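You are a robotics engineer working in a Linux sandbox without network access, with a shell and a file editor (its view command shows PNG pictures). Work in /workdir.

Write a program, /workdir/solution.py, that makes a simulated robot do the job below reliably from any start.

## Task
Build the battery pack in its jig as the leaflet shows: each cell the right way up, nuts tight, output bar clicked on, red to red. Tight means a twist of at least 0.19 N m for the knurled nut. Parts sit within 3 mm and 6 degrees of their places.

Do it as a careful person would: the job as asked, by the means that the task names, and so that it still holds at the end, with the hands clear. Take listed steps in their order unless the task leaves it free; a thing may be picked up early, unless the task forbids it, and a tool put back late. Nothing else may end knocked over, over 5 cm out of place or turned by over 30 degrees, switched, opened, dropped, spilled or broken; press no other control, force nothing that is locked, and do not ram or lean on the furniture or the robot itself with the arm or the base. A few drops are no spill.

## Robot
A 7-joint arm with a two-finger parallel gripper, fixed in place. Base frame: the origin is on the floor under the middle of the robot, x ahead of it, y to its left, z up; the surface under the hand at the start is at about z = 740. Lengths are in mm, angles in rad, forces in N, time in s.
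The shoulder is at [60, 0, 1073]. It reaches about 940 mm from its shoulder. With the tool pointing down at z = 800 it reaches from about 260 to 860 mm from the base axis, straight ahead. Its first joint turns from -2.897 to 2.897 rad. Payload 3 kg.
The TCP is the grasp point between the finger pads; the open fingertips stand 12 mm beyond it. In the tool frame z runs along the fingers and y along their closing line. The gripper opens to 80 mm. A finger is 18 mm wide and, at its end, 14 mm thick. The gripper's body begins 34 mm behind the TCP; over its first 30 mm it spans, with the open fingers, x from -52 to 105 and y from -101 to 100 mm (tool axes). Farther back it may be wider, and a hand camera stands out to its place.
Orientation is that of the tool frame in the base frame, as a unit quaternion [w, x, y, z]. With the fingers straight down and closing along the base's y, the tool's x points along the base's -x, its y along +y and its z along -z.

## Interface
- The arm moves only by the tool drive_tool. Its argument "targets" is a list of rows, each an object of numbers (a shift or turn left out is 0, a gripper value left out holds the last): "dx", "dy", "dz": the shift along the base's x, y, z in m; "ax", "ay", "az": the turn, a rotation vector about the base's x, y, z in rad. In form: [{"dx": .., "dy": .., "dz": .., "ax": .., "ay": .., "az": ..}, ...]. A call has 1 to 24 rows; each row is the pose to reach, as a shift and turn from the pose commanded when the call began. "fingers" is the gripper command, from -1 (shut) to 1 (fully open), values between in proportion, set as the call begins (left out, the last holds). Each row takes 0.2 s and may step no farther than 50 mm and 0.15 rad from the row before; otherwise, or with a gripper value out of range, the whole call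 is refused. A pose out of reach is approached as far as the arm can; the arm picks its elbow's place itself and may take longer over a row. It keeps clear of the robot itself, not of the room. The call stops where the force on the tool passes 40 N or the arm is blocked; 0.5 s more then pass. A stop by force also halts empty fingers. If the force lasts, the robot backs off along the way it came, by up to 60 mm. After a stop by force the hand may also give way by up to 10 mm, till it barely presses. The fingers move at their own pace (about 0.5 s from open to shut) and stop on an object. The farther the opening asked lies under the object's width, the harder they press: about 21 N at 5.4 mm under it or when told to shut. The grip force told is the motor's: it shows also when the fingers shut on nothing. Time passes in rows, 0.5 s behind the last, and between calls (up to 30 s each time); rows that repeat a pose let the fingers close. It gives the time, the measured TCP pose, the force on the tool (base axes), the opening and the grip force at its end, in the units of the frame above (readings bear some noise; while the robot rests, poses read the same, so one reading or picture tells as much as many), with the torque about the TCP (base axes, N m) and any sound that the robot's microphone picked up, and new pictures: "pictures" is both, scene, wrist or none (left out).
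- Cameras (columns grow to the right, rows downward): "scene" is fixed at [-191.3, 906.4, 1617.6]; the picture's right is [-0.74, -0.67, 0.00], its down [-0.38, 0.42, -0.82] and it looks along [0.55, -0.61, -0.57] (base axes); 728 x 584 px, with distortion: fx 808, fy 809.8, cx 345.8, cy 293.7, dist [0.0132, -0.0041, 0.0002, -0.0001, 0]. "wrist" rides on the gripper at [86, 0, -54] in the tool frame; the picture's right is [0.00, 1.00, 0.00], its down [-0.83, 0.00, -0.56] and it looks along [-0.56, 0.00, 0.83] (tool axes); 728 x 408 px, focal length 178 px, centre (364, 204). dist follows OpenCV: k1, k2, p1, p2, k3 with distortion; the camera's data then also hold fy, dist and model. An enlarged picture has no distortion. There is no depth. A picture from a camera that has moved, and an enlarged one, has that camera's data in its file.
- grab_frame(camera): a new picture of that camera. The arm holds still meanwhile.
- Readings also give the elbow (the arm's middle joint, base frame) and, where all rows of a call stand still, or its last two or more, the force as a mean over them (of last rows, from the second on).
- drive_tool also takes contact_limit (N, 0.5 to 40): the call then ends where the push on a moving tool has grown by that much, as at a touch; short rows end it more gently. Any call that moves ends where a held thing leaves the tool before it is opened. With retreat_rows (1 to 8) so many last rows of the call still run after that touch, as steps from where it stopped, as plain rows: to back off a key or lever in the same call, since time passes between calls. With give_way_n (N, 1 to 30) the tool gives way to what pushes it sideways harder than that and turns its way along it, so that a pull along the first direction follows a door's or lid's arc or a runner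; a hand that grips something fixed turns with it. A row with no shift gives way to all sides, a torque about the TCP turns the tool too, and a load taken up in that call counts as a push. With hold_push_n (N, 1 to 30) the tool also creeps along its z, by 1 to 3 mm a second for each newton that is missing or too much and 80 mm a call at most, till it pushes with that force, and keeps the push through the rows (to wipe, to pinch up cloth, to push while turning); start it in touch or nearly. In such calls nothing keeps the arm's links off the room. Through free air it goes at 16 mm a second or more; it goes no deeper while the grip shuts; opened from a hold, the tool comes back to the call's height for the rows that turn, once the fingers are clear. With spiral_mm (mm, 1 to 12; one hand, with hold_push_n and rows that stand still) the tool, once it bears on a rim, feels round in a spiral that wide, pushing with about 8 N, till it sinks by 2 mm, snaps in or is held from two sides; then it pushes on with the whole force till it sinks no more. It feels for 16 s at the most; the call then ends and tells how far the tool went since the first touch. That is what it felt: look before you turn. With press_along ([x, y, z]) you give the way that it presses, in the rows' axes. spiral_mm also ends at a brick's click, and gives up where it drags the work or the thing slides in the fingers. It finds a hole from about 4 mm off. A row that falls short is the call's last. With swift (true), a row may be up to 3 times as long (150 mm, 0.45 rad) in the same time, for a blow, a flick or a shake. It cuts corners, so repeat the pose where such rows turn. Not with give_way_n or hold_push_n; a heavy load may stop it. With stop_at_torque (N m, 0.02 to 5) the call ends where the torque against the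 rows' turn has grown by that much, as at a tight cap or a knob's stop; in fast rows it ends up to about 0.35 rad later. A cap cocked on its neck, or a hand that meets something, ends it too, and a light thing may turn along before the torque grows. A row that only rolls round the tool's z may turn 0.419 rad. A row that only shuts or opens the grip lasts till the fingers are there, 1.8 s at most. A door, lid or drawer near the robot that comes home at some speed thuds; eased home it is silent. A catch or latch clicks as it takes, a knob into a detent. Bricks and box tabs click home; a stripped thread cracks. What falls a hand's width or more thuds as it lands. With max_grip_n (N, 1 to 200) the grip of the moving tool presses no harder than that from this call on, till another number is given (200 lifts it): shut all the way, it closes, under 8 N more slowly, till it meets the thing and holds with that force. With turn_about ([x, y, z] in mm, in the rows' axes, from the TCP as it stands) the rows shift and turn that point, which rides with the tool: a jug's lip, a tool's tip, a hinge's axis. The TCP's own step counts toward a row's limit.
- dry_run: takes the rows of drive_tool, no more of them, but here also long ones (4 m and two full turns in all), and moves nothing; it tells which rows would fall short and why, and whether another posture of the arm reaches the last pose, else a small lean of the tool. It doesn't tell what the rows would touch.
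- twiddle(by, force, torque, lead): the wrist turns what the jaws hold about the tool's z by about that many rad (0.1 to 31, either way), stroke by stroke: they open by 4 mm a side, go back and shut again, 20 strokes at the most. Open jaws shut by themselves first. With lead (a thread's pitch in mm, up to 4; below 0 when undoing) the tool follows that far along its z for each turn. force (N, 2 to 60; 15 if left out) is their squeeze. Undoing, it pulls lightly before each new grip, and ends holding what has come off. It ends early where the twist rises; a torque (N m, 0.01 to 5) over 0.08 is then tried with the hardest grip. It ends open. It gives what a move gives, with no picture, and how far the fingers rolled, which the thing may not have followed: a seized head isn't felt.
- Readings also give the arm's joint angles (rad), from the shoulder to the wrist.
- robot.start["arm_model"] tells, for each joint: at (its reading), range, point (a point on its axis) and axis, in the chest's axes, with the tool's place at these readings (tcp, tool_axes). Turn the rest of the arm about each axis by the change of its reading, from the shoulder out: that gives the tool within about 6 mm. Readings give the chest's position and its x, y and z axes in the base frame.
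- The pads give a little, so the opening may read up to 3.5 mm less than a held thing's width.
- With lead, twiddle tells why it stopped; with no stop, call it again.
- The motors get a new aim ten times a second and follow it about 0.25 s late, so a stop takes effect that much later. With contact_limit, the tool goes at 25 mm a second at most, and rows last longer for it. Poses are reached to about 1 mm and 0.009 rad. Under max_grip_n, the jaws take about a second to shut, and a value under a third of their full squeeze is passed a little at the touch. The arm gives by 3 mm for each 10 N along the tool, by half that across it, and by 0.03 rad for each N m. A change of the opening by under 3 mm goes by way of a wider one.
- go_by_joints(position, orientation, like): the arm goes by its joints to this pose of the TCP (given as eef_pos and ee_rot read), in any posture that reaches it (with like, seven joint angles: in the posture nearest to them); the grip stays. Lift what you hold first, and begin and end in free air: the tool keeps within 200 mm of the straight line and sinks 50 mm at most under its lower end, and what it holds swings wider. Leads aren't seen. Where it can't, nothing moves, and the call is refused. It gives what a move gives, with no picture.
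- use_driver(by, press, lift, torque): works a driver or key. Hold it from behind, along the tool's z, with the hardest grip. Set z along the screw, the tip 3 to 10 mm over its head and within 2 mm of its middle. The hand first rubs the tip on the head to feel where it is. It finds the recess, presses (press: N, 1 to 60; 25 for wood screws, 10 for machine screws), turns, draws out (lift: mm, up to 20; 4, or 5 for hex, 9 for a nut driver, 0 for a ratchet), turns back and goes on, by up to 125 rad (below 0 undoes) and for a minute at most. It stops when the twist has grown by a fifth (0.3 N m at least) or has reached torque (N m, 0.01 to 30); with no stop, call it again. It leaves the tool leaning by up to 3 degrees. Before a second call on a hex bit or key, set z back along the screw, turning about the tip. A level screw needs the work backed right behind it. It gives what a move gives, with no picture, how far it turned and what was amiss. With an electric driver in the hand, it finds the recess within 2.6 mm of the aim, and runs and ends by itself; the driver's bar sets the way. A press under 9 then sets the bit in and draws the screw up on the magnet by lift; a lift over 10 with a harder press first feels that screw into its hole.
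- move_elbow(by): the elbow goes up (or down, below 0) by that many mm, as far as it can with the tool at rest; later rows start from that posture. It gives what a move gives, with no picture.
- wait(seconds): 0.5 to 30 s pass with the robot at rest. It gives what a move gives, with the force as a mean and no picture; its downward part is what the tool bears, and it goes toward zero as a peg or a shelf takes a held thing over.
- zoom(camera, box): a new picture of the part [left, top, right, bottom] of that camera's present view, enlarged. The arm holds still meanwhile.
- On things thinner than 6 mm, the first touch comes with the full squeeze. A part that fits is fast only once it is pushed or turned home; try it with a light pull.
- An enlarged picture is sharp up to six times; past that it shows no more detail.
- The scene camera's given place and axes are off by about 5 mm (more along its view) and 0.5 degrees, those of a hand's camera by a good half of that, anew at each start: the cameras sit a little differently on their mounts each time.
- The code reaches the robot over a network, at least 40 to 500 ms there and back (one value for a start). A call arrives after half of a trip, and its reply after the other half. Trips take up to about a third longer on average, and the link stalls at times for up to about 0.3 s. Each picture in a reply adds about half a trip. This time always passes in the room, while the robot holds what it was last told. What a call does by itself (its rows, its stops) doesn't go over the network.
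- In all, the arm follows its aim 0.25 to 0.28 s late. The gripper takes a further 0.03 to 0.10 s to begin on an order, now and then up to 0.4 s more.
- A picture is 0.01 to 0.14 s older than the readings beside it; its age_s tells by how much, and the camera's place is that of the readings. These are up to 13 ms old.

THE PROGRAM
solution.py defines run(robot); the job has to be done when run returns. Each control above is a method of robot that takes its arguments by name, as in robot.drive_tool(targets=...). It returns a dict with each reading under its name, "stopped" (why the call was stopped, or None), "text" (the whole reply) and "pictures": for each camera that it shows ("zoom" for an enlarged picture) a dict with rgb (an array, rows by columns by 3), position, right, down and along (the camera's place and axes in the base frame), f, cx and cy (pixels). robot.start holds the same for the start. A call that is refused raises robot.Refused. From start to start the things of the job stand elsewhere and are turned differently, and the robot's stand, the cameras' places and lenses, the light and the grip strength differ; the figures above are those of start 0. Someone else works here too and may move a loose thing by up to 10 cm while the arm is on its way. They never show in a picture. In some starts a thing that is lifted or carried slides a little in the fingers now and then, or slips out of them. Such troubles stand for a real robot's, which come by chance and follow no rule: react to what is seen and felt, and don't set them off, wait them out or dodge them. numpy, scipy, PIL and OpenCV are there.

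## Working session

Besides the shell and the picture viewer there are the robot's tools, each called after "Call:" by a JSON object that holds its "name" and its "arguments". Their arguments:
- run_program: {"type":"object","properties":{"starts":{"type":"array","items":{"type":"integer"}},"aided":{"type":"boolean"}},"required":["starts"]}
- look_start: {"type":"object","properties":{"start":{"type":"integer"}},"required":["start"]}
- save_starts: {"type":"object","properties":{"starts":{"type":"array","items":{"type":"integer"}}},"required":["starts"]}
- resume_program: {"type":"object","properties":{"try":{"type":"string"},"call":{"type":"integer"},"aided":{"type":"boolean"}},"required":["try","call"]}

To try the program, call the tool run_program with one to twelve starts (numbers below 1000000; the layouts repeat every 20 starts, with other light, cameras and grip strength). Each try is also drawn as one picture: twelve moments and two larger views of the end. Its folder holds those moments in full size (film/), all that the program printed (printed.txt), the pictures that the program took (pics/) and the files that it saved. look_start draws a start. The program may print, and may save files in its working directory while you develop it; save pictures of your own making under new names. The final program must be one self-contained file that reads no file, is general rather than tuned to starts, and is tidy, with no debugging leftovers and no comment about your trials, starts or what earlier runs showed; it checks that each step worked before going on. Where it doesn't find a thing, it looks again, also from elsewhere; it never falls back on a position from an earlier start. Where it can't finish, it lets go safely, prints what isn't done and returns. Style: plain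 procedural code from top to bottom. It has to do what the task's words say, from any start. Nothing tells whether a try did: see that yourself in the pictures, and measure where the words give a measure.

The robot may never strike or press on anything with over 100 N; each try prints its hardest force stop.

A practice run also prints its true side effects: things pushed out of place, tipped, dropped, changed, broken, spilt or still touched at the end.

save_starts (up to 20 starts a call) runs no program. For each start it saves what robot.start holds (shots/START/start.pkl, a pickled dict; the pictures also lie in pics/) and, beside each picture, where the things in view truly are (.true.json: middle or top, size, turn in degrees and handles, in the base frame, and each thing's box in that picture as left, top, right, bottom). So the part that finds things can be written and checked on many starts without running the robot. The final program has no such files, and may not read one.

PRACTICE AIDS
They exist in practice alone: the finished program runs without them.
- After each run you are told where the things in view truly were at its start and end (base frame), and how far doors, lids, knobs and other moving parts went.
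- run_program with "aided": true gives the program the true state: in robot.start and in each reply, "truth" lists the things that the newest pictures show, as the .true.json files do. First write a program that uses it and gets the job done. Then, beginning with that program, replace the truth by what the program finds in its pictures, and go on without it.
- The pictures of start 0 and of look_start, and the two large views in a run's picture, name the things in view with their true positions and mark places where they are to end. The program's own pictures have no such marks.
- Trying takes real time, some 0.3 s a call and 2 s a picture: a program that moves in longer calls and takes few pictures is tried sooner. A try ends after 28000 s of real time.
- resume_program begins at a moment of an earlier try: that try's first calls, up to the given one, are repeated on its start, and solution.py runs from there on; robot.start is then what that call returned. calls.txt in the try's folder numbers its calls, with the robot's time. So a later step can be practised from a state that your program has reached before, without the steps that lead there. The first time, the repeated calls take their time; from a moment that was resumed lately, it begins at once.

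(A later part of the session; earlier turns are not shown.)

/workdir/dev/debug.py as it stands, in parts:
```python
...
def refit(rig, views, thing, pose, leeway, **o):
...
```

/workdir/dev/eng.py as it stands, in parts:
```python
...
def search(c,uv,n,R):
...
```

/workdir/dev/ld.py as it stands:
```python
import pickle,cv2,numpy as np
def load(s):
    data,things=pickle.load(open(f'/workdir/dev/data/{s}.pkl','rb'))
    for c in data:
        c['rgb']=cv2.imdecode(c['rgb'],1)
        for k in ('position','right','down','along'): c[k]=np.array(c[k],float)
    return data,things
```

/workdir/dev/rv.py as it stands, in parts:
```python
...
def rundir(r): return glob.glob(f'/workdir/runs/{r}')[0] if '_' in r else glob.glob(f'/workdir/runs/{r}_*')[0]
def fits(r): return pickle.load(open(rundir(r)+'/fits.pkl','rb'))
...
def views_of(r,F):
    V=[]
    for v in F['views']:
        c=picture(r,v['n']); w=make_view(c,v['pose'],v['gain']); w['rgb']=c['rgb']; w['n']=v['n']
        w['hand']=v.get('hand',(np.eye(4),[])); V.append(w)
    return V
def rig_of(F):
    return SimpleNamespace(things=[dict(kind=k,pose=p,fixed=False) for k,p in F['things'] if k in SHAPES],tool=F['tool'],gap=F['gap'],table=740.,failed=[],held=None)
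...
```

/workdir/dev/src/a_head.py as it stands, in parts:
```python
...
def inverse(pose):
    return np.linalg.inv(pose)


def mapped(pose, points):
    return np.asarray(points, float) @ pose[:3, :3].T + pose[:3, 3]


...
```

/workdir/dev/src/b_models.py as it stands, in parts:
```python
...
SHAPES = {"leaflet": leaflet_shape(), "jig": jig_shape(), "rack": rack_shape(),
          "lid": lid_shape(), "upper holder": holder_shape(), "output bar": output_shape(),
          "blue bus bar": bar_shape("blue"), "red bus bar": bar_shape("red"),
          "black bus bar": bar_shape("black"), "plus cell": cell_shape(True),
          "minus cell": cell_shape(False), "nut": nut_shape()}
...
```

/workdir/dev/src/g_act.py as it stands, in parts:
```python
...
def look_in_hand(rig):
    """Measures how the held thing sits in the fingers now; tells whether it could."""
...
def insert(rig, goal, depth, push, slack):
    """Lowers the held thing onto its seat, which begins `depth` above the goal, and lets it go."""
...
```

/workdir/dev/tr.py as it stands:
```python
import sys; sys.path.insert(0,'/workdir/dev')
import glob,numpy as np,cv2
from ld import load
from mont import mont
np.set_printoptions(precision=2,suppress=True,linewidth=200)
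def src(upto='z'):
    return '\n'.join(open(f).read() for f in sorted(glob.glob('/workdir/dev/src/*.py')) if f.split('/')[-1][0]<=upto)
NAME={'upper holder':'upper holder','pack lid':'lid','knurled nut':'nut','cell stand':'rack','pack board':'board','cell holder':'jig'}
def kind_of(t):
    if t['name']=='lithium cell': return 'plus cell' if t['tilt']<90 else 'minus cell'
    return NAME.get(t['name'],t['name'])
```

View /tmp/a.png

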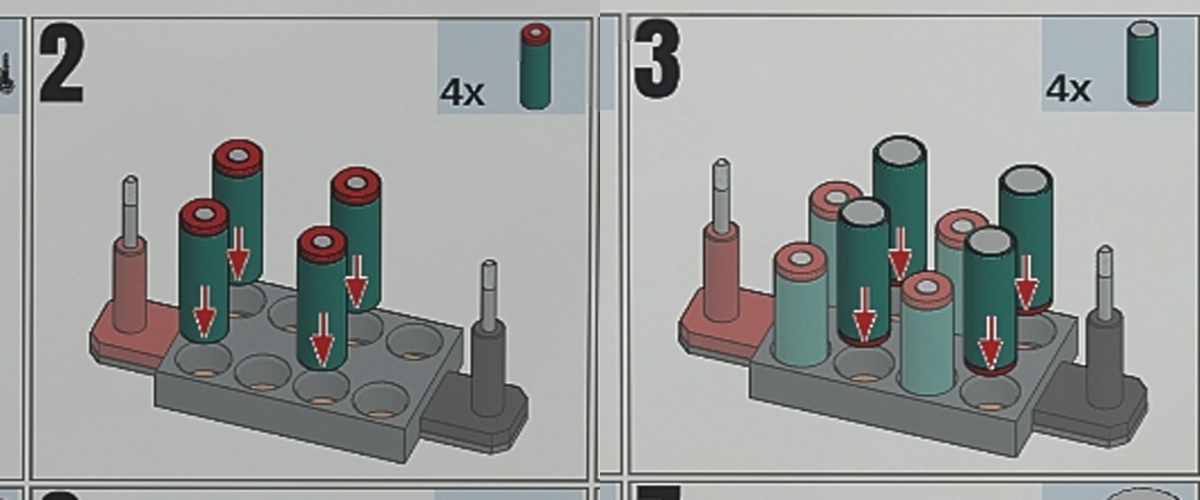

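```bash
cd /workdir; for s in 7 10 11; do echo == $s; grep -E -B3 "^\[[0-9]+ [0-9]+s\] (!!|recover)" runs/020_start$s/log.txt | grep -E "!!|left the|fit pick|recover" | cut -c1-260; grep -E "pin_down ->|plan_put_down ->|plan_place -> None" runs/020_start$s/log.txt | grep -vE "True, '\[[^]]*\] tilt [0-2]\.. yaw [-0-9.]* err \[ ?-?[01]\.[0-9 ] +-?[01]\.[0-9 ] +-?[01]\.[0-9 ]\]" | cut -c1-200; done
```

```text
== 7
[144 291s]     . drive 17 {} [601.8, 194.7, 930.8] F [1.4, -1.0, -0.6] gap 0.1 stopped in row 14: the held thing left the tool; the commanded pose is now the measured one
[144 291s] !! insert the minus cell is not in the fingers
[144 291s] recover 1
[402 776s]     . drive 7 {'contact_limit': 20} [711.3, -5.4, 790.1] F [-0.1, 0.3, -0.8] gap 0.2 stopped in row 7: the held thing left the tool; the commanded pose is now the measured one
[402 776s] !! pick the lid is not in the fingers
[402 776s] recover 1
[30 82s] pin_down -> (np.True_, '[493.6 205.7 740.8] tilt 0.0 yaw 5.0 err [-0.4 -0.3  0.7] true tilt 0 yaw -101.0') (0.6s)
[57 129s] pin_down -> (np.True_, '[592.  400.9 745.4] tilt 0.0 yaw -5.8 err [-0.  -1.1  0.7] true tilt 180 yaw -90.0') (0.7s)
[83 176s] pin_down -> (np.True_, '[648.1 353.7 745.5] tilt 0.0 yaw -6.0 err [ 0.1 -1.3  0.8] true tilt 180 yaw -90.0') (0.6s)
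[108 223s] pin_down -> (np.True_, '[522.4 512.9 741.1] tilt 0.0 yaw -1.6 err [ 0.4 -1.1  1.1] true tilt 0 yaw 174.0') (0.6s)
[135 272s] pin_down -> (np.True_, '[592.1 447.7 745.3] tilt 0.0 yaw 4.9 err [ 0.1 -1.3  0.6] true tilt 180 yaw -90.0') (0.5s)
[162 327s] pin_down -> (np.True_, '[594.7 369.2 759.3] tilt 0.0 yaw -1.2 err [-0.3 -0.8  0.6] true tilt 180 yaw -84.0') (0.6s)
[190 376s] pin_down -> (np.True_, '[648.  400.6 745.8] tilt 0.0 yaw -11.6 err [-0.  -1.4  0.7] true tilt 0 yaw -90.0') (0.1s)
[218 425s] pin_down -> (np.True_, '[648.1 447.8 745.1] tilt 0.0 yaw 8.7 err [ 0.1 -0.2  0.1] true tilt 0 yaw -90.0') (0.8s)
[240 469s] pin_down -> (np.True_, '[648.1 494.7 745.5] tilt 0.0 yaw 30.5 err [ 0.1 -0.3  0.8] true tilt 180 yaw -90.0') (0.6s)
[265 516s] pin_down -> (np.True_, '[791.7 404.3 740.3] tilt 0.0 yaw 64.6 err [ 0.7 -0.7  0.3] true tilt 0 yaw -115.0') (0.1s)
[293 568s] pin_down -> (np.True_, '[ 543.4 -108.1  746.5] tilt 0.0 yaw 66.2 err [ 0.4 -1.1  1. ] true tilt 0 yaw -114.0') (0.0s)
[317 624s] pin_down -> (np.True_, '[618.8 125.5 823.7] tilt 9.7 yaw 89.1 err [-0.2 -0.2  1. ] true tilt 13 yaw -91.0') (1.0s)
[341 669s] pin_down -> (np.True_, '[513.1   0.9 745.7] tilt 6.1 yaw 108.9 err [-0.3 -1.2  2.1] true tilt 6 yaw 109.0') (0.1s)
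[365 709s] pin_down -> (np.True_, '[ 608.8 -180.5  746.3] tilt 0.0 yaw 13.8 err [-0.2 -0.5  0.8] true tilt 0 yaw -166.0') (0.1s)
[392 757s] pin_down -> (np.True_, '[716.5 -77.9 755.4] tilt 0.0 yaw 92.9 err [ 0.5 -0.9  1.9] true tilt 0 yaw -87.0') (0.1s)
[420 808s] pin_down -> (np.True_, '[715.9 -76.6 755.5] tilt 0.0 yaw 93.2 err [-0.1 -0.6  2.1] true tilt 0 yaw -87.0') (0.1s)
[451 870s] pin_down -> (np.True_, '[ 649.3 -131.2  747.1] tilt 0.0 yaw -9.3 err [ 0.3 -0.2  1.6] true tilt 0 yaw -87.0') (0.5s)
[496 1059s] pin_down -> (np.True_, '[ 697.8 -275.7  740.8] tilt 0.0 yaw -9.5 err [-0.2 -0.7  1.3] true tilt 0 yaw 38.0') (0.5s)
[562 1348s] pin_down -> (np.True_, '[644.5 -28.3 745.6] tilt 0.0 yaw 93.1 err [ 0.5 -0.3  0.1] true tilt 0 yaw -87.0') (0.1s)
== 10
[211 448s]     . drive 24 {} [629.7, -142.6, 930.3] F [-1.3, -5.0, -1.0] gap 0.1 heard: thud|stopped in row 22: the held thing left the tool; the commanded pose is now the measured one
[211 448s] !! put_down the minus cell is not in the fingers
[211 448s] recover 1
[231 502s]   fit pick [231] minus cell 0.48 moved [-1.2 -1.1  0.3] [-0.3  0.2 -1.1] [663.   36.1 743.7] tilt 80.4 yaw 84.5 err [ 0.1  0.7 -1.4] true tilt 90 yaw 173.0
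[231 502s] !! pick the minus cell is no longer where it was
[231 502s] recover 2
[455 958s]   fit pick [455] nut 0.00 moved [0. 0. 0.] [0. 0. 0.] [ 444.2 -265.9  739.8] tilt 0.0 yaw -34.7 err [-43.8 -74.9   0.3] true tilt 0 yaw -53.0
[455 958s] !! pick the nut is no longer where it was
[455 958s] recover 1
[30 79s] pin_down -> (np.True_, '[442.9 210.1 740.3] tilt 1.0 yaw 0.2 err [0.3 0.6 0.2] true tilt 0 yaw -148.0') (0.4s)
[56 129s] pin_down -> (np.True_, '[477.4 532.9 740.4] tilt 0.0 yaw -3.9 err [ 0.4 -0.1  0.3] true tilt 0 yaw -70.0') (0.1s)
[81 180s] pin_down -> (np.True_, '[629.7 373.9 744.7] tilt 0.0 yaw 24.1 err [ 0.7 -0.1 -0. ] true tilt 180 yaw -124.0') (0.1s)
[104 227s] pin_down -> (np.True_, '[609.3 444.2 745.4] tilt 0.0 yaw -41.3 err [0.3 0.2 0.7] true tilt 180 yaw -124.0') (0.1s)
[125 271s] pin_down -> (np.True_, '[656.  412.9 745.3] tilt 0.0 yaw 0.4 err [ 1.  -0.1  0.3] true tilt 0 yaw -124.0') (0.0s)
[151 322s] pin_down -> (np.True_, '[635.6 483.4 745.2] tilt 0.0 yaw -19.3 err [0.6 0.4 0.5] true tilt 180 yaw -124.0') (0.0s)
[178 376s] pin_down -> (np.True_, '[681.9 452.  745.3] tilt 0.0 yaw 4.6 err [ 0.9 -0.   0.3] true tilt 0 yaw -124.0') (0.0s)
[201 425s] pin_down -> (np.True_, '[708.1 490.6 745.2] tilt 0.0 yaw -17.8 err [ 1.1 -0.4  0.5] true tilt 180 yaw -124.0') (0.0s)
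[208 440s] plan_place -> None (0.3s)
[210 442s] plan_put_down -> [ 605.1 -354.   742.4] tilt 0.0 yaw -30.0 err [  56.1 -483.    -7.3] true tilt 180 yaw -149.0 (0.0s)
[229 494s] pin_down -> (np.True_, '[664.2  37.2 743.4] tilt 80.0 yaw 39.8 err [ 0.6  1.8 -1.5] true tilt 90 yaw 173.0') (1.0s)
[249 549s] pin_down -> (np.True_, '[664.3  36.9 743.8] tilt 80.3 yaw 35.2 err [ 0.8  1.6 -1.3] true tilt 90 yaw 173.0') (1.2s)
[256 567s] plan_place -> None (0.0s)
[258 569s] plan_place -> None (0.0s)
[258 569s] plan_put_down -> [ 585.9 -382.1  775.3] tilt 90.0 yaw 105.2 err [-115.2 -461.3 -113.7] true tilt 90 yaw 175.0 (0.0s)
[269 594s] pin_down -> (np.True_, '[ 585.3 -380.4  751.1] tilt 90.5 yaw 103.8 err [ 0.1 -0.3 -0.3] true tilt 90 yaw -75.0') (0.8s)
[278 613s] plan_place -> None (0.0s)
[280 615s] plan_put_down -> [ 585.9 -382.1  742.4] tilt 0.0 yaw -150.0 err [  33.9    7.9 -114.3] true tilt 90 yaw -75.0 (0.0s)
[291 643s] pin_down -> (np.True_, '[ 585.5 -381.   739.9] tilt 0.0 yaw -168.1 err [ 0.5 -0.   0.2] true tilt 180 yaw 13.0') (0.0s)
[318 694s] pin_down -> (np.True_, '[372.4 276.5 740.1] tilt 0.0 yaw 86.7 err [ 0.4 -0.5  0.1] true tilt 0 yaw 87.0') (0.1s)
[347 750s] pin_down -> (np.True_, '[403.1 -35.  739.9] tilt 0.0 yaw 64.5 err [0.1 0.  0.4] true tilt 0 yaw -116.0') (0.0s)
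[375 798s] pin_down -> (np.True_, '[538.4  21.7 747.5] tilt 0.0 yaw 18.8 err [ 0.4 -0.3  2. ] true tilt 0 yaw -161.0') (0.1s)
[403 856s] pin_down -> (np.True_, '[ 496.6 -176.1  744. ] tilt 7.7 yaw 33.4 err [-0.2 -0.1  0.4] true tilt 8 yaw 33.0') (0.0s)
[430 906s] pin_down -> (np.True_, '[695.4 -95.3 754.1] tilt 0.0 yaw 90.0 err [ 0.4 -0.3  0.7] true tilt 0 yaw -90.0') (0.1s)
[453 954s] pin_down -> (np.True_, '[ 444.2 -265.9  739.8] tilt 0.0 yaw -5.3 err [0.2 0.1 0.3] true tilt 0 yaw -52.0') (0.0s)
[473 992s] pin_down -> (np.True_, '[ 488.4 -191.6  739.4] tilt 1.0 yaw 3.0 err [ 0.2 -0.5 -0.1] true tilt 0 yaw -53.0') (0.0s)
[514 1188s] pin_down -> (np.True_, '[ 625.4 -145.2  745.9] tilt 0.0 yaw -5.0 err [ 0.4 -0.2  0.4] true tilt 0 yaw -90.0') (0.0s)
[580 1494s] pin_down -> (np.True_, '[625.4 -42.3 745.5] tilt 0.0 yaw 90.0 err [ 0.4 -0.3  0. ] true tilt 0 yaw -90.0') (0.1s)
== 11
[326 686s]     . drive 24 {} [491.6, -193.9, 901.8] F [1.1, 1.3, 0.9] gap 0.1 heard: thud|stopped in row 9: the held thing left the tool; the commanded pose is now the measured one
[326 686s] !! insert the red bus bar is not in the fingers
[326 686s] recover 1
[30 88s] pin_down -> (np.True_, '[521.6 277.1 740.8] tilt 0.0 yaw -12.7 err [0.6 0.1 0.7] true tilt 0 yaw 89.0') (0.1s)
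[59 144s] pin_down -> (np.True_, '[460.8 415.3 740.6] tilt 0.0 yaw -2.3 err [-0.2  0.3  0.6] true tilt 0 yaw 67.0') (0.0s)
[82 194s] pin_down -> (np.True_, '[582.4 421.5 745.1] tilt 0.0 yaw -17.5 err [ 0.4 -0.5  0.4] true tilt 180 yaw -88.0') (0.1s)
[105 240s] pin_down -> (np.True_, '[640.2 376.8 745.6] tilt 0.0 yaw -2.6 err [ 0.2 -0.2  0.9] true tilt 180 yaw -88.0') (0.1s)
[131 292s] pin_down -> (np.True_, '[580.4 468.4 745.3] tilt 0.0 yaw -0.1 err [ 0.4 -0.6  0.6] true tilt 180 yaw -88.0') (0.6s)
[157 344s] pin_down -> (np.True_, '[638.  423.7 746.2] tilt 0.0 yaw -2.4 err [-0.  -0.3  1.1] true tilt 0 yaw -88.0') (0.6s)
[180 393s] pin_down -> (np.True_, '[636.3 470.5 745.9] tilt 0.0 yaw -7.0 err [ 0.3 -0.5  0.8] true tilt 0 yaw -88.0') (0.1s)
[208 448s] pin_down -> (np.True_, '[634.3 517.9 744.9] tilt 0.0 yaw -5.7 err [ 0.3 -0.1  0.2] true tilt 180 yaw -88.0') (0.1s)
[234 502s] pin_down -> (np.True_, '[802.4 479.6 740.5] tilt 0.0 yaw 171.5 err [ 0.4 -0.4  0.5] true tilt 0 yaw -8.0') (0.1s)
[264 566s] pin_down -> (np.True_, '[507.5 -86.8 746. ] tilt 0.0 yaw 66.4 err [0.5 0.2 0.5] true tilt 0 yaw -114.0') (0.0s)
[292 617s] pin_down -> (np.True_, '[444.5  -4.2 748.3] tilt 8.7 yaw 6.6 err [-0.3  0.7  4.6] true tilt 7 yaw 7.0') (0.5s)
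[318 669s] pin_down -> (np.True_, '[ 486.9 -210.3  746.2] tilt 0.0 yaw 142.0 err [ 0.9 -0.3  0.7] true tilt 0 yaw -38.0') (0.1s)
[344 730s] pin_down -> (np.True_, '[ 508.  -202.   746.2] tilt 0.0 yaw 30.6 err [ 0.  -0.   0.7] true tilt 0 yaw 31.0') (0.0s)
[365 774s] pin_down -> (np.True_, '[ 641.4 -126.4  755.4] tilt 0.0 yaw 88.8 err [ 0.4 -0.4  1.9] true tilt 0 yaw -91.0') (0.1s)
[393 829s] pin_down -> (np.True_, '[ 570.5 -174.8  746.7] tilt 0.0 yaw 2.1 err [0.5 0.2 1.2] true tilt 0 yaw -91.0') (0.0s)
[428 1023s] pin_down -> (np.True_, '[ 565.6 -256.   744.6] tilt 37.8 yaw -48.6 err [ 0.4  0.4 -0.5] true tilt 37 yaw 70.0') (0.4s)
[500 1320s] pin_down -> (np.True_, '[752.   86.7 739.8] tilt 0.0 yaw -160.1 err [ 0.  -0.3 -0.7] true tilt 0 yaw 20.0') (0.1s)
```

```bash
cd /workdir; sed -n '/^\[293 /,/^\[318 /p' runs/020_start7/log.txt | grep -vE "fit pin_down|settled" | sed -n '12,46p' | cut -c1-215; echo; sed -n '/^\[392 /,/^\[403 /p' runs/020_start7/log.txt | grep -E "plan_grasp ->|fingers|limit" | cut -c1-200;  grep -E "plan_grasp ->" runs/020_start7/log.txt | sed -n '14,17p'; python3 dev/rv.py /tmp/a.png 4 330 020_start10:pin_down:229 020_start10:pick:231 020_start7:look_in_hand:black
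```

```text
[298 577s]     . drive 9 {'contact_limit': 5} [543.8, -107.2, 768.6] F [-0.1, 0.2, 1.0] gap 24.0 
[299 578s]     . drive 2 {} [543.3, -108.6, 768.7] F [0.5, 0.6, -0.7] gap 24.0 
[300 580s]     . drive 4 {'fingers': -1.0} [543.4, -108.6, 768.7] F [-0.2, -0.5, -0.3] gap 11.0 
[301 582s]     . drive 7 {'contact_limit': 20} [543.5, -108.4, 795.9] F [-0.3, 0.7, -0.2] gap 10.8 
[301 582s] plan_place 33
[301 582s] plan_place -> [620.2 128.5 842.4] twist 47 lean 0 (0.0s)
[301 582s] insert 5 6 1.5
[302 586s]     . drive 15 {} [619.5, 129.1, 898.3] F [0.3, 0.5, 0.2] gap 10.8 
[302 586s] look_in_hand
[303 586s]   fit look_in_hand [303] black bus bar 0.20 moved [-0.1  0.4  0.6] [ 0.4 -0.2 -0.3] [619.7 129.7 876.7] tilt 0.8 yaw 89.7 err [-0.4 -0.4 14.2] true tilt 1 yaw -101.0
[303 586s]   fit look_in_hand [303] black bus bar 0.23 moved [ 0.1  0.1 -0.6] [ 3.3 -1.7  2.7] [620.9 131.7 875.8] tilt 20.2 yaw 97.1 err [-1.2 -2.4 12.4] true tilt 1 yaw -101.0
[303 586s]   fit look_in_hand [303] black bus bar 0.26 moved [-1.7 -2.2  1.9] [ 0.7 -0.5 -2.9] [619.5 129.  864.9] tilt 6.9 yaw 87.6 err [0.3 0.4 2.3] true tilt 1 yaw -101.0
[303 586s]   fit look_in_hand [303] black bus bar 0.65 moved [-3.4 -6.4  5.5] [ 3.8 -1.9 -8.8] [621.1 131.3 861.2] tilt 1.4 yaw 81.9 err [ 1.2  1.  -1.3] true tilt 1 yaw -101.0
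[303 586s] look_in_hand -> (np.True_, array([-2.59, -0.06, 37.14]), 2) (1.3s)
[304 588s]     . drive 3 {} [619.0, 127.5, 902.3] F [-0.8, 0.0, 0.0] gap 10.8 
[305 590s]     . drive 9 {'contact_limit': 5} [619.4, 125.3, 868.2] F [0.5, -1.1, 0.2] gap 10.8 
[306 591s]     . drive 2 {} [618.8, 127.1, 864.7] F [0.0, -0.1, -1.4] gap 10.8 
[307 593s]     . drive 8 {'contact_limit': 6} [618.9, 128.4, 859.1] F [0.1, -0.1, 0.3] gap 10.8 stopped in row 6: the force on the tool changed by as much as was asked; the commanded pose now lies on the row's line,
[307 593s]   height 1.83 off [0.11 1.43]
[308 610s]     . drive 4 {'hold_push_n': 8, 'spiral_mm': 3, 'press_along': [0, 0, -1]} [618.2, 130.4, 855.7] F [1.2, -0.4, 8.0] gap 10.8 the tool went since the first touch: [-0.5, 1.6, -2.8]
[308 610s]   height -1.55 off [-0.25  3.49]
[309 613s]     . drive 4 {'fingers': -0.53} [618.1, 130.4, 855.8] F [0.7, 0.0, -0.3] gap 18.7 
[310 615s]     . drive 7 {'contact_limit': 10} [617.2, 129.5, 877.3] F [-0.5, -0.4, 0.7] gap 18.7 
[310 615s] look_back black bus bar
[311 616s]     . drive 2 {} [616.9, 130.1, 900.5] F [-0.2, -0.7, -0.1] gap 18.7 
[312 618s]     . drive 4 {'fingers': 1.0} [616.8, 130.3, 900.6] F [-0.1, -0.3, 0.2] gap 80.0 
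[313 618s]   fit look_back [313] black bus bar 0.52 moved [0.2 0.1 0.6] [0.3 0.2 0.5] [620.3 132.3 819.1] tilt 0.8 yaw 94.2 err [ 1.2  4.1 -3.4] true tilt 13 yaw -91.0
[313 618s] look_back -> False (2.8s)
[314 621s]     . drive 11 {} [657.6, 94.7, 989.5] F [0.6, -0.2, -0.7] gap 80.0 
[316 624s]     . drive 11 {} [638.6, 182.5, 990.4] F [-0.3, 0.1, 0.3] gap 80.0 
[317 624s] pin_down black bus bar
[317 624s] pin_down -> (np.True_, '[618.8 125.5 823.7] tilt 9.7 yaw 89.1 err [-0.2 -0.2  1. ] true tilt 13 yaw -91.0') (1.0s)
[317 624s]   seated False [-1.6 -3.2  3.6]
[317 624s] pick black bus bar
[317 624s] plan_grasp black bus bar

[392 757s] plan_grasp -> at [72.  0. 10.] pitch 0 open 46 [712.8  -6.  765.4] twist 93 lean 0 (1.9s)
[396 767s]     . drive 4 {'fingers': 0.1499999999999999} [713.6, -5.8, 806.8] F [0.6, -0.5, 0.9] gap 45.9 
[397 769s]     . drive 9 {'contact_limit': 5} [712.6, -7.3, 768.3] F [0.6, 0.8, 0.2] gap 45.9 
[401 774s]     . drive 4 {'fingers': -1.0} [712.2, -6.2, 765.3] F [-0.5, 0.1, 0.1] gap 33.5 
[402 776s]     . drive 7 {'contact_limit': 20} [711.3, -5.4, 790.1] F [-0.1, 0.3, -0.8] gap 0.2 stopped in row 7: the held thing left the tool; the commanded pose is now the measured one
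[402 776s] !! pick the lid is not in the fingers
[365 709s] plan_grasp -> at [ 0.  0. 22.] pitch 0 open 23.8 [ 608.8 -180.5  768.3] twist 47 lean 0 (0.1s)
[392 757s] plan_grasp -> at [72.  0. 10.] pitch 0 open 46 [712.8  -6.  765.4] twist 93 lean 0 (1.9s)
[420 808s] plan_grasp -> at [72.  0. 10.] pitch 0 open 46 [711.8  -4.7 765.5] twist -86 lean 0 (2.4s)
[451 870s] plan_grasp -> at [-0. -0. 15.] pitch 0 open 36.8 [ 649.3 -131.2  762.1] twist 45 lean 0 (0.1s)
```

View /tmp/a.png

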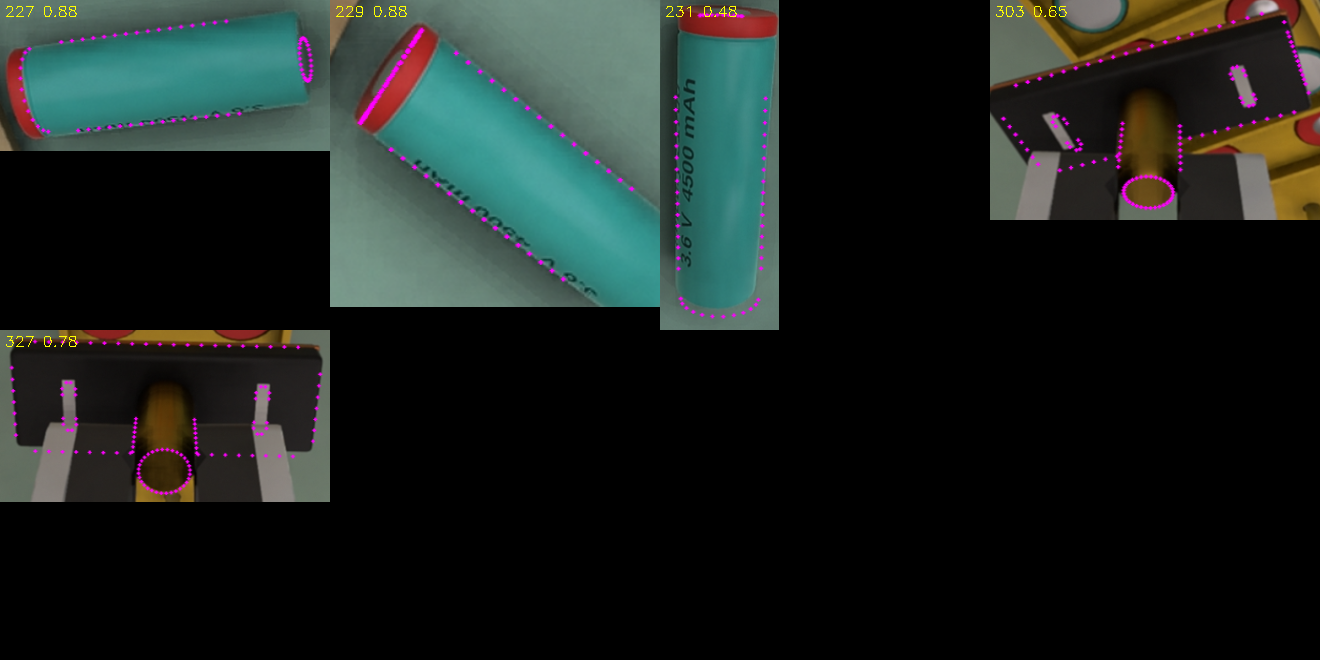

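```bash
cd /workdir; grep -hE "fit look_in_hand.*(lid|upper)" runs/020_*/log.txt | cut -c1-200; echo; grep -hE "fit look_in_hand" runs/020_*/log.txt | awk '{for(i=1;i<=NF;i++) if($i=="moved"){print $(i-1)}}' | sort -n | head -20 | tr '\n' ' '; echo; for s in 17 11 7 10 1 13; do echo $s $(grep -c "hold_push" runs/020_start$s/log.txt) $(grep -c "look_back -> False" runs/020_start$s/log.txt) $(grep -c "seated False" runs/020_start$s/log.txt) $(grep -cE "^\S+ \S+ put_down" runs/020_start$s/log.txt); done; grep -B2 -A1 "hold_push" runs/020_start{17,11,10,1,13}/log.txt | grep -E "height" | cut -c1-120
cat > dev/t_hand.py <<'E'
import sys,time; sys.path.insert(0,'/workdir/dev')
from rv import *
import rv
def truth_err(r,n,F):
    for l in open(rundir(r)+'/log.txt'):
        m=re.search(r'fit look_in_hand \[%d\].* \[([^\]]*)\] tilt \S+ yaw \S+ err \[([^\]]*)\] true tilt (\S+) yaw (\S+)'%n,l)
        if m: return mapped(F['pose'],SHAPES[F['kind']]['middle'])-np.array(m[2].split(),float),float(m[3]),float(m[4])
for r in sys.argv[1:]:
    seen=set(); out=[]
    for F in fits(r):
        n=F['views'][0]['n']
        if F['who']!='look_in_hand' or n in seen: continue
        seen.add(n); V=views_of(r,F); R=rig_of(F); R.held=dict(kind=F['kind'],grip=inverse(F['tool'])@F['start'])
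        rv.snap_at=lambda *a:V[0]
        ok=look_in_hand(R); P=R.tool@R.held['grip']; c,tilt,yaw=truth_err(r,n,F); e=mapped(P,SHAPES[F['kind']]['middle'])-c
        a=refit(R,V,R.held,P,[1e-3]*6,search=.5)[0]
        dy=(np.degrees(np.arctan2(P[1,0],P[0,0]))-yaw+90)%180-90 if SHAPES[F['kind']]['repeat'] else 0
        out.append(f"{F['kind'][:3]}{'' if ok else '!FAIL'} {a*100:.0f} e{np.hypot(*e[:2]):.1f}/{e[2]:.0f}"+(f" y{dy:.0f}" if abs(dy)>1.5 else ''))
    print(r,'; '.join(out))
E
OMP_NUM_THREADS=1 python3 dev/t_hand.py 020_start7 020_start10 020_start11
```

```text
[246 509s]   fit look_in_hand [246] upper holder 0.95 moved [-1.   0.3  0.4] [-0.1  0.9 -0.1] [669.   71.8 881.8] tilt 1.0 yaw 89.6 err [-0.8 -0.2 -0.2] true tilt 1 yaw -90.0
[349 706s]   fit look_in_hand [349] lid 0.95 moved [-0.7  0.1 -0.4] [0.  0.  0.1] [668.7  69.  887.8] tilt 0.2 yaw 90.1 err [-0.3 -0.  -0.6] true tilt 0 yaw -90.0
[329 716s]   fit look_in_hand [329] upper holder 0.92 moved [-0.2 -0.5  0.1] [ 0.4 -0.7  0.2] [570.  169.7 881.9] tilt 0.8 yaw 90.3 err [-0.1 -0.4 -0.1] true tilt 1 yaw 90.0
[438 925s]   fit look_in_hand [438] lid 0.94 moved [ 0.5 -0.4 -0.3] [-0.4  0.1 -0.1] [570.7 169.3 889.5] tilt 0.6 yaw 89.9 err [ 0.7 -0.7  0. ] true tilt 1 yaw -90.0
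[248 533s]   fit look_in_hand [248] upper holder 0.96 moved [ 0.1 -0.7 -0.4] [-0.2 -0.1 -0. ] [619.7 170.1 884.5] tilt 0.1 yaw 90.0 err [-0.3 -0.9 -0.5] true tilt 0 yaw -90.0
[374 794s]   fit look_in_hand [374] lid 0.98 moved [-0.1 -0.8 -0.4] [-0.2  0.3 -0.3] [618.8 170.2 890.4] tilt 0.5 yaw 89.9 err [-0.2 -0.8 -0.1] true tilt 1 yaw -90.0
[238 440s]   fit look_in_hand [238] upper holder 0.95 moved [-0.8 -0.3 -0.2] [0.2 0.2 0.2] [669.5 119.2 881.4] tilt 0.3 yaw 90.6 err [-0.5 -0.9  0.4] true tilt 0 yaw -89.0
[346 624s]   fit look_in_hand [346] lid 0.90 moved [-0.5 -0.2  0.5] [-0.3  0.6 -0.2] [668.9 118.6 889.2] tilt 0.9 yaw 89.6 err [-1.1 -0.4  0.8] true tilt 1 yaw -90.0
[291 541s]   fit look_in_hand [291] upper holder 0.92 moved [0.1 0.8 0.2] [-0.2  0.   0.1] [621.3 221.6 875.6] tilt 0.7 yaw 90.0 err [ 0.3  0.7 -0.4] true tilt 1 yaw -90.0
[397 718s]   fit look_in_hand [397] lid 0.91 moved [-0.2 -0.4 -0.4] [-0.2  0.   0.1] [619.7 221.5 888.1] tilt 0.4 yaw 90.1 err [-0.2  0.5 -0.4] true tilt 0 yaw -90.0
[278 539s]   fit look_in_hand [278] upper holder 0.48 moved [-0.1 -0.6 -0.8] [-0.8 -0.   0.3] [618.9 171.1 882.1] tilt 0.4 yaw 90.3 err [ 0.9 -0.8  2.1] true tilt 2 yaw -90.0
[278 539s]   fit look_in_hand [278] upper holder 0.83 moved [-0.1  0.7  1.8] [ 4.2 -0.1  0.2] [618.6 171.  879.6] tilt 2.0 yaw 90.4 err [ 0.7 -0.7 -0.4] true tilt 2 yaw -90.0
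[432 838s]   fit look_in_hand [432] lid 0.93 moved [ 1.  -1.2 -0.4] [-0.1  0.  -0.4] [621.6 168.4 889.5] tilt 0.2 yaw -90.5 err [ 0.6 -1.5  0. ] true tilt 0 yaw 89.0

0.20 0.23 0.26 0.33 0.36 0.38 0.41 0.47 0.48 0.48 0.48 0.54 0.59 0.59 0.60 0.63 0.63 0.64 0.64 0.65 
17 0 0 18 2
11 0 0 17 0
7 1 1 19 0
10 0 0 21 3
1 1 0 17 0
13 1 0 16 0
runs/020_start1/log.txt-[424 967s]   height 10.62 off [ 0.99 -0.07]
runs/020_start1/log.txt-[425 973s]   height 2.78 off [ 0.26 -1.73]
runs/020_start13/log.txt-[380 686s]   height 11.78 off [ 0.39 -0.11]
runs/020_start13/log.txt-[381 690s]   height 3.98 off [-0.82 -0.78]
020_start7 plu 89 e1.2/0; min 95 e0.7/0; min 93 e0.6/1; plu 96 e1.6/1; min 90 e1.2/1; plu 85 e1.1/0; plu 90 e0.4/0; min 96 e1.3/1; upp 86 e1.0/-0; bla 64 e1.5/-1 y3; bla 74 e0.7/1; blu 60 e0.4/1; red 84 e1.2/0; lid 94 e1.6/-0; nut 92 e0.7/0; nut 83 e0.4/1; out 84 e1.0/-0
020_start10 plu 97 e0.8/0; plu 97 e0.8/0; min 96 e0.5/-0; min 97 e0.4/0; plu 95 e1.3/0; min 100 e0.6/1; plu 99 e0.8/-0; min 95 e0.8/1; min 85 e0.8/-1; min 89 e0.2/1; min 97 e0.8/-0; min 95 e0.4/0; min 97 e0.6/0; upp 92 e0.4/-0; bla 86 e0.5/-0; blu 86 e1.1/-0; red 94 e0.6/0; lid 95 e1.0/-0; nut 91 e0.4/-1; nut 90 e0.2/0; out 85 e0.1/-0
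020_start11 plu 87 e0.4/0; plu 94 e0.8/1; min 95 e0.3/0; min 99 e0.9/0; min 93 e0.4/0; plu 90 e0.9/1; plu 89 e0.7/1; min 97 e0.6/1; upp 96 e0.9/-0; bla 85 e0.3/0; blu 73 e1.4/-1; red 86 e0.2/1; lid 98 e0.8/-0; nut 94 e0.7/-0; nut 92 e1.5/1; out 84 e0.7/0
```

```bash
cd /workdir; OMP_NUM_THREADS=1 python3 dev/t_hand.py 020_start1 020_start13 020_start17 | tr ';' '\n' | grep -E " [0-7][0-9] e"; python3 dev/rv.py /tmp/a.png 3 400 020_start7:look_in_hand:blue 020_start11:look_in_hand:blue 020_start17:look_in_hand:blue 020_start1:look_in_hand:blue 020_start13:look_in_hand:blue 020_start7:look_back:blue
```

```text
 blu 71 e1.7/-1
```

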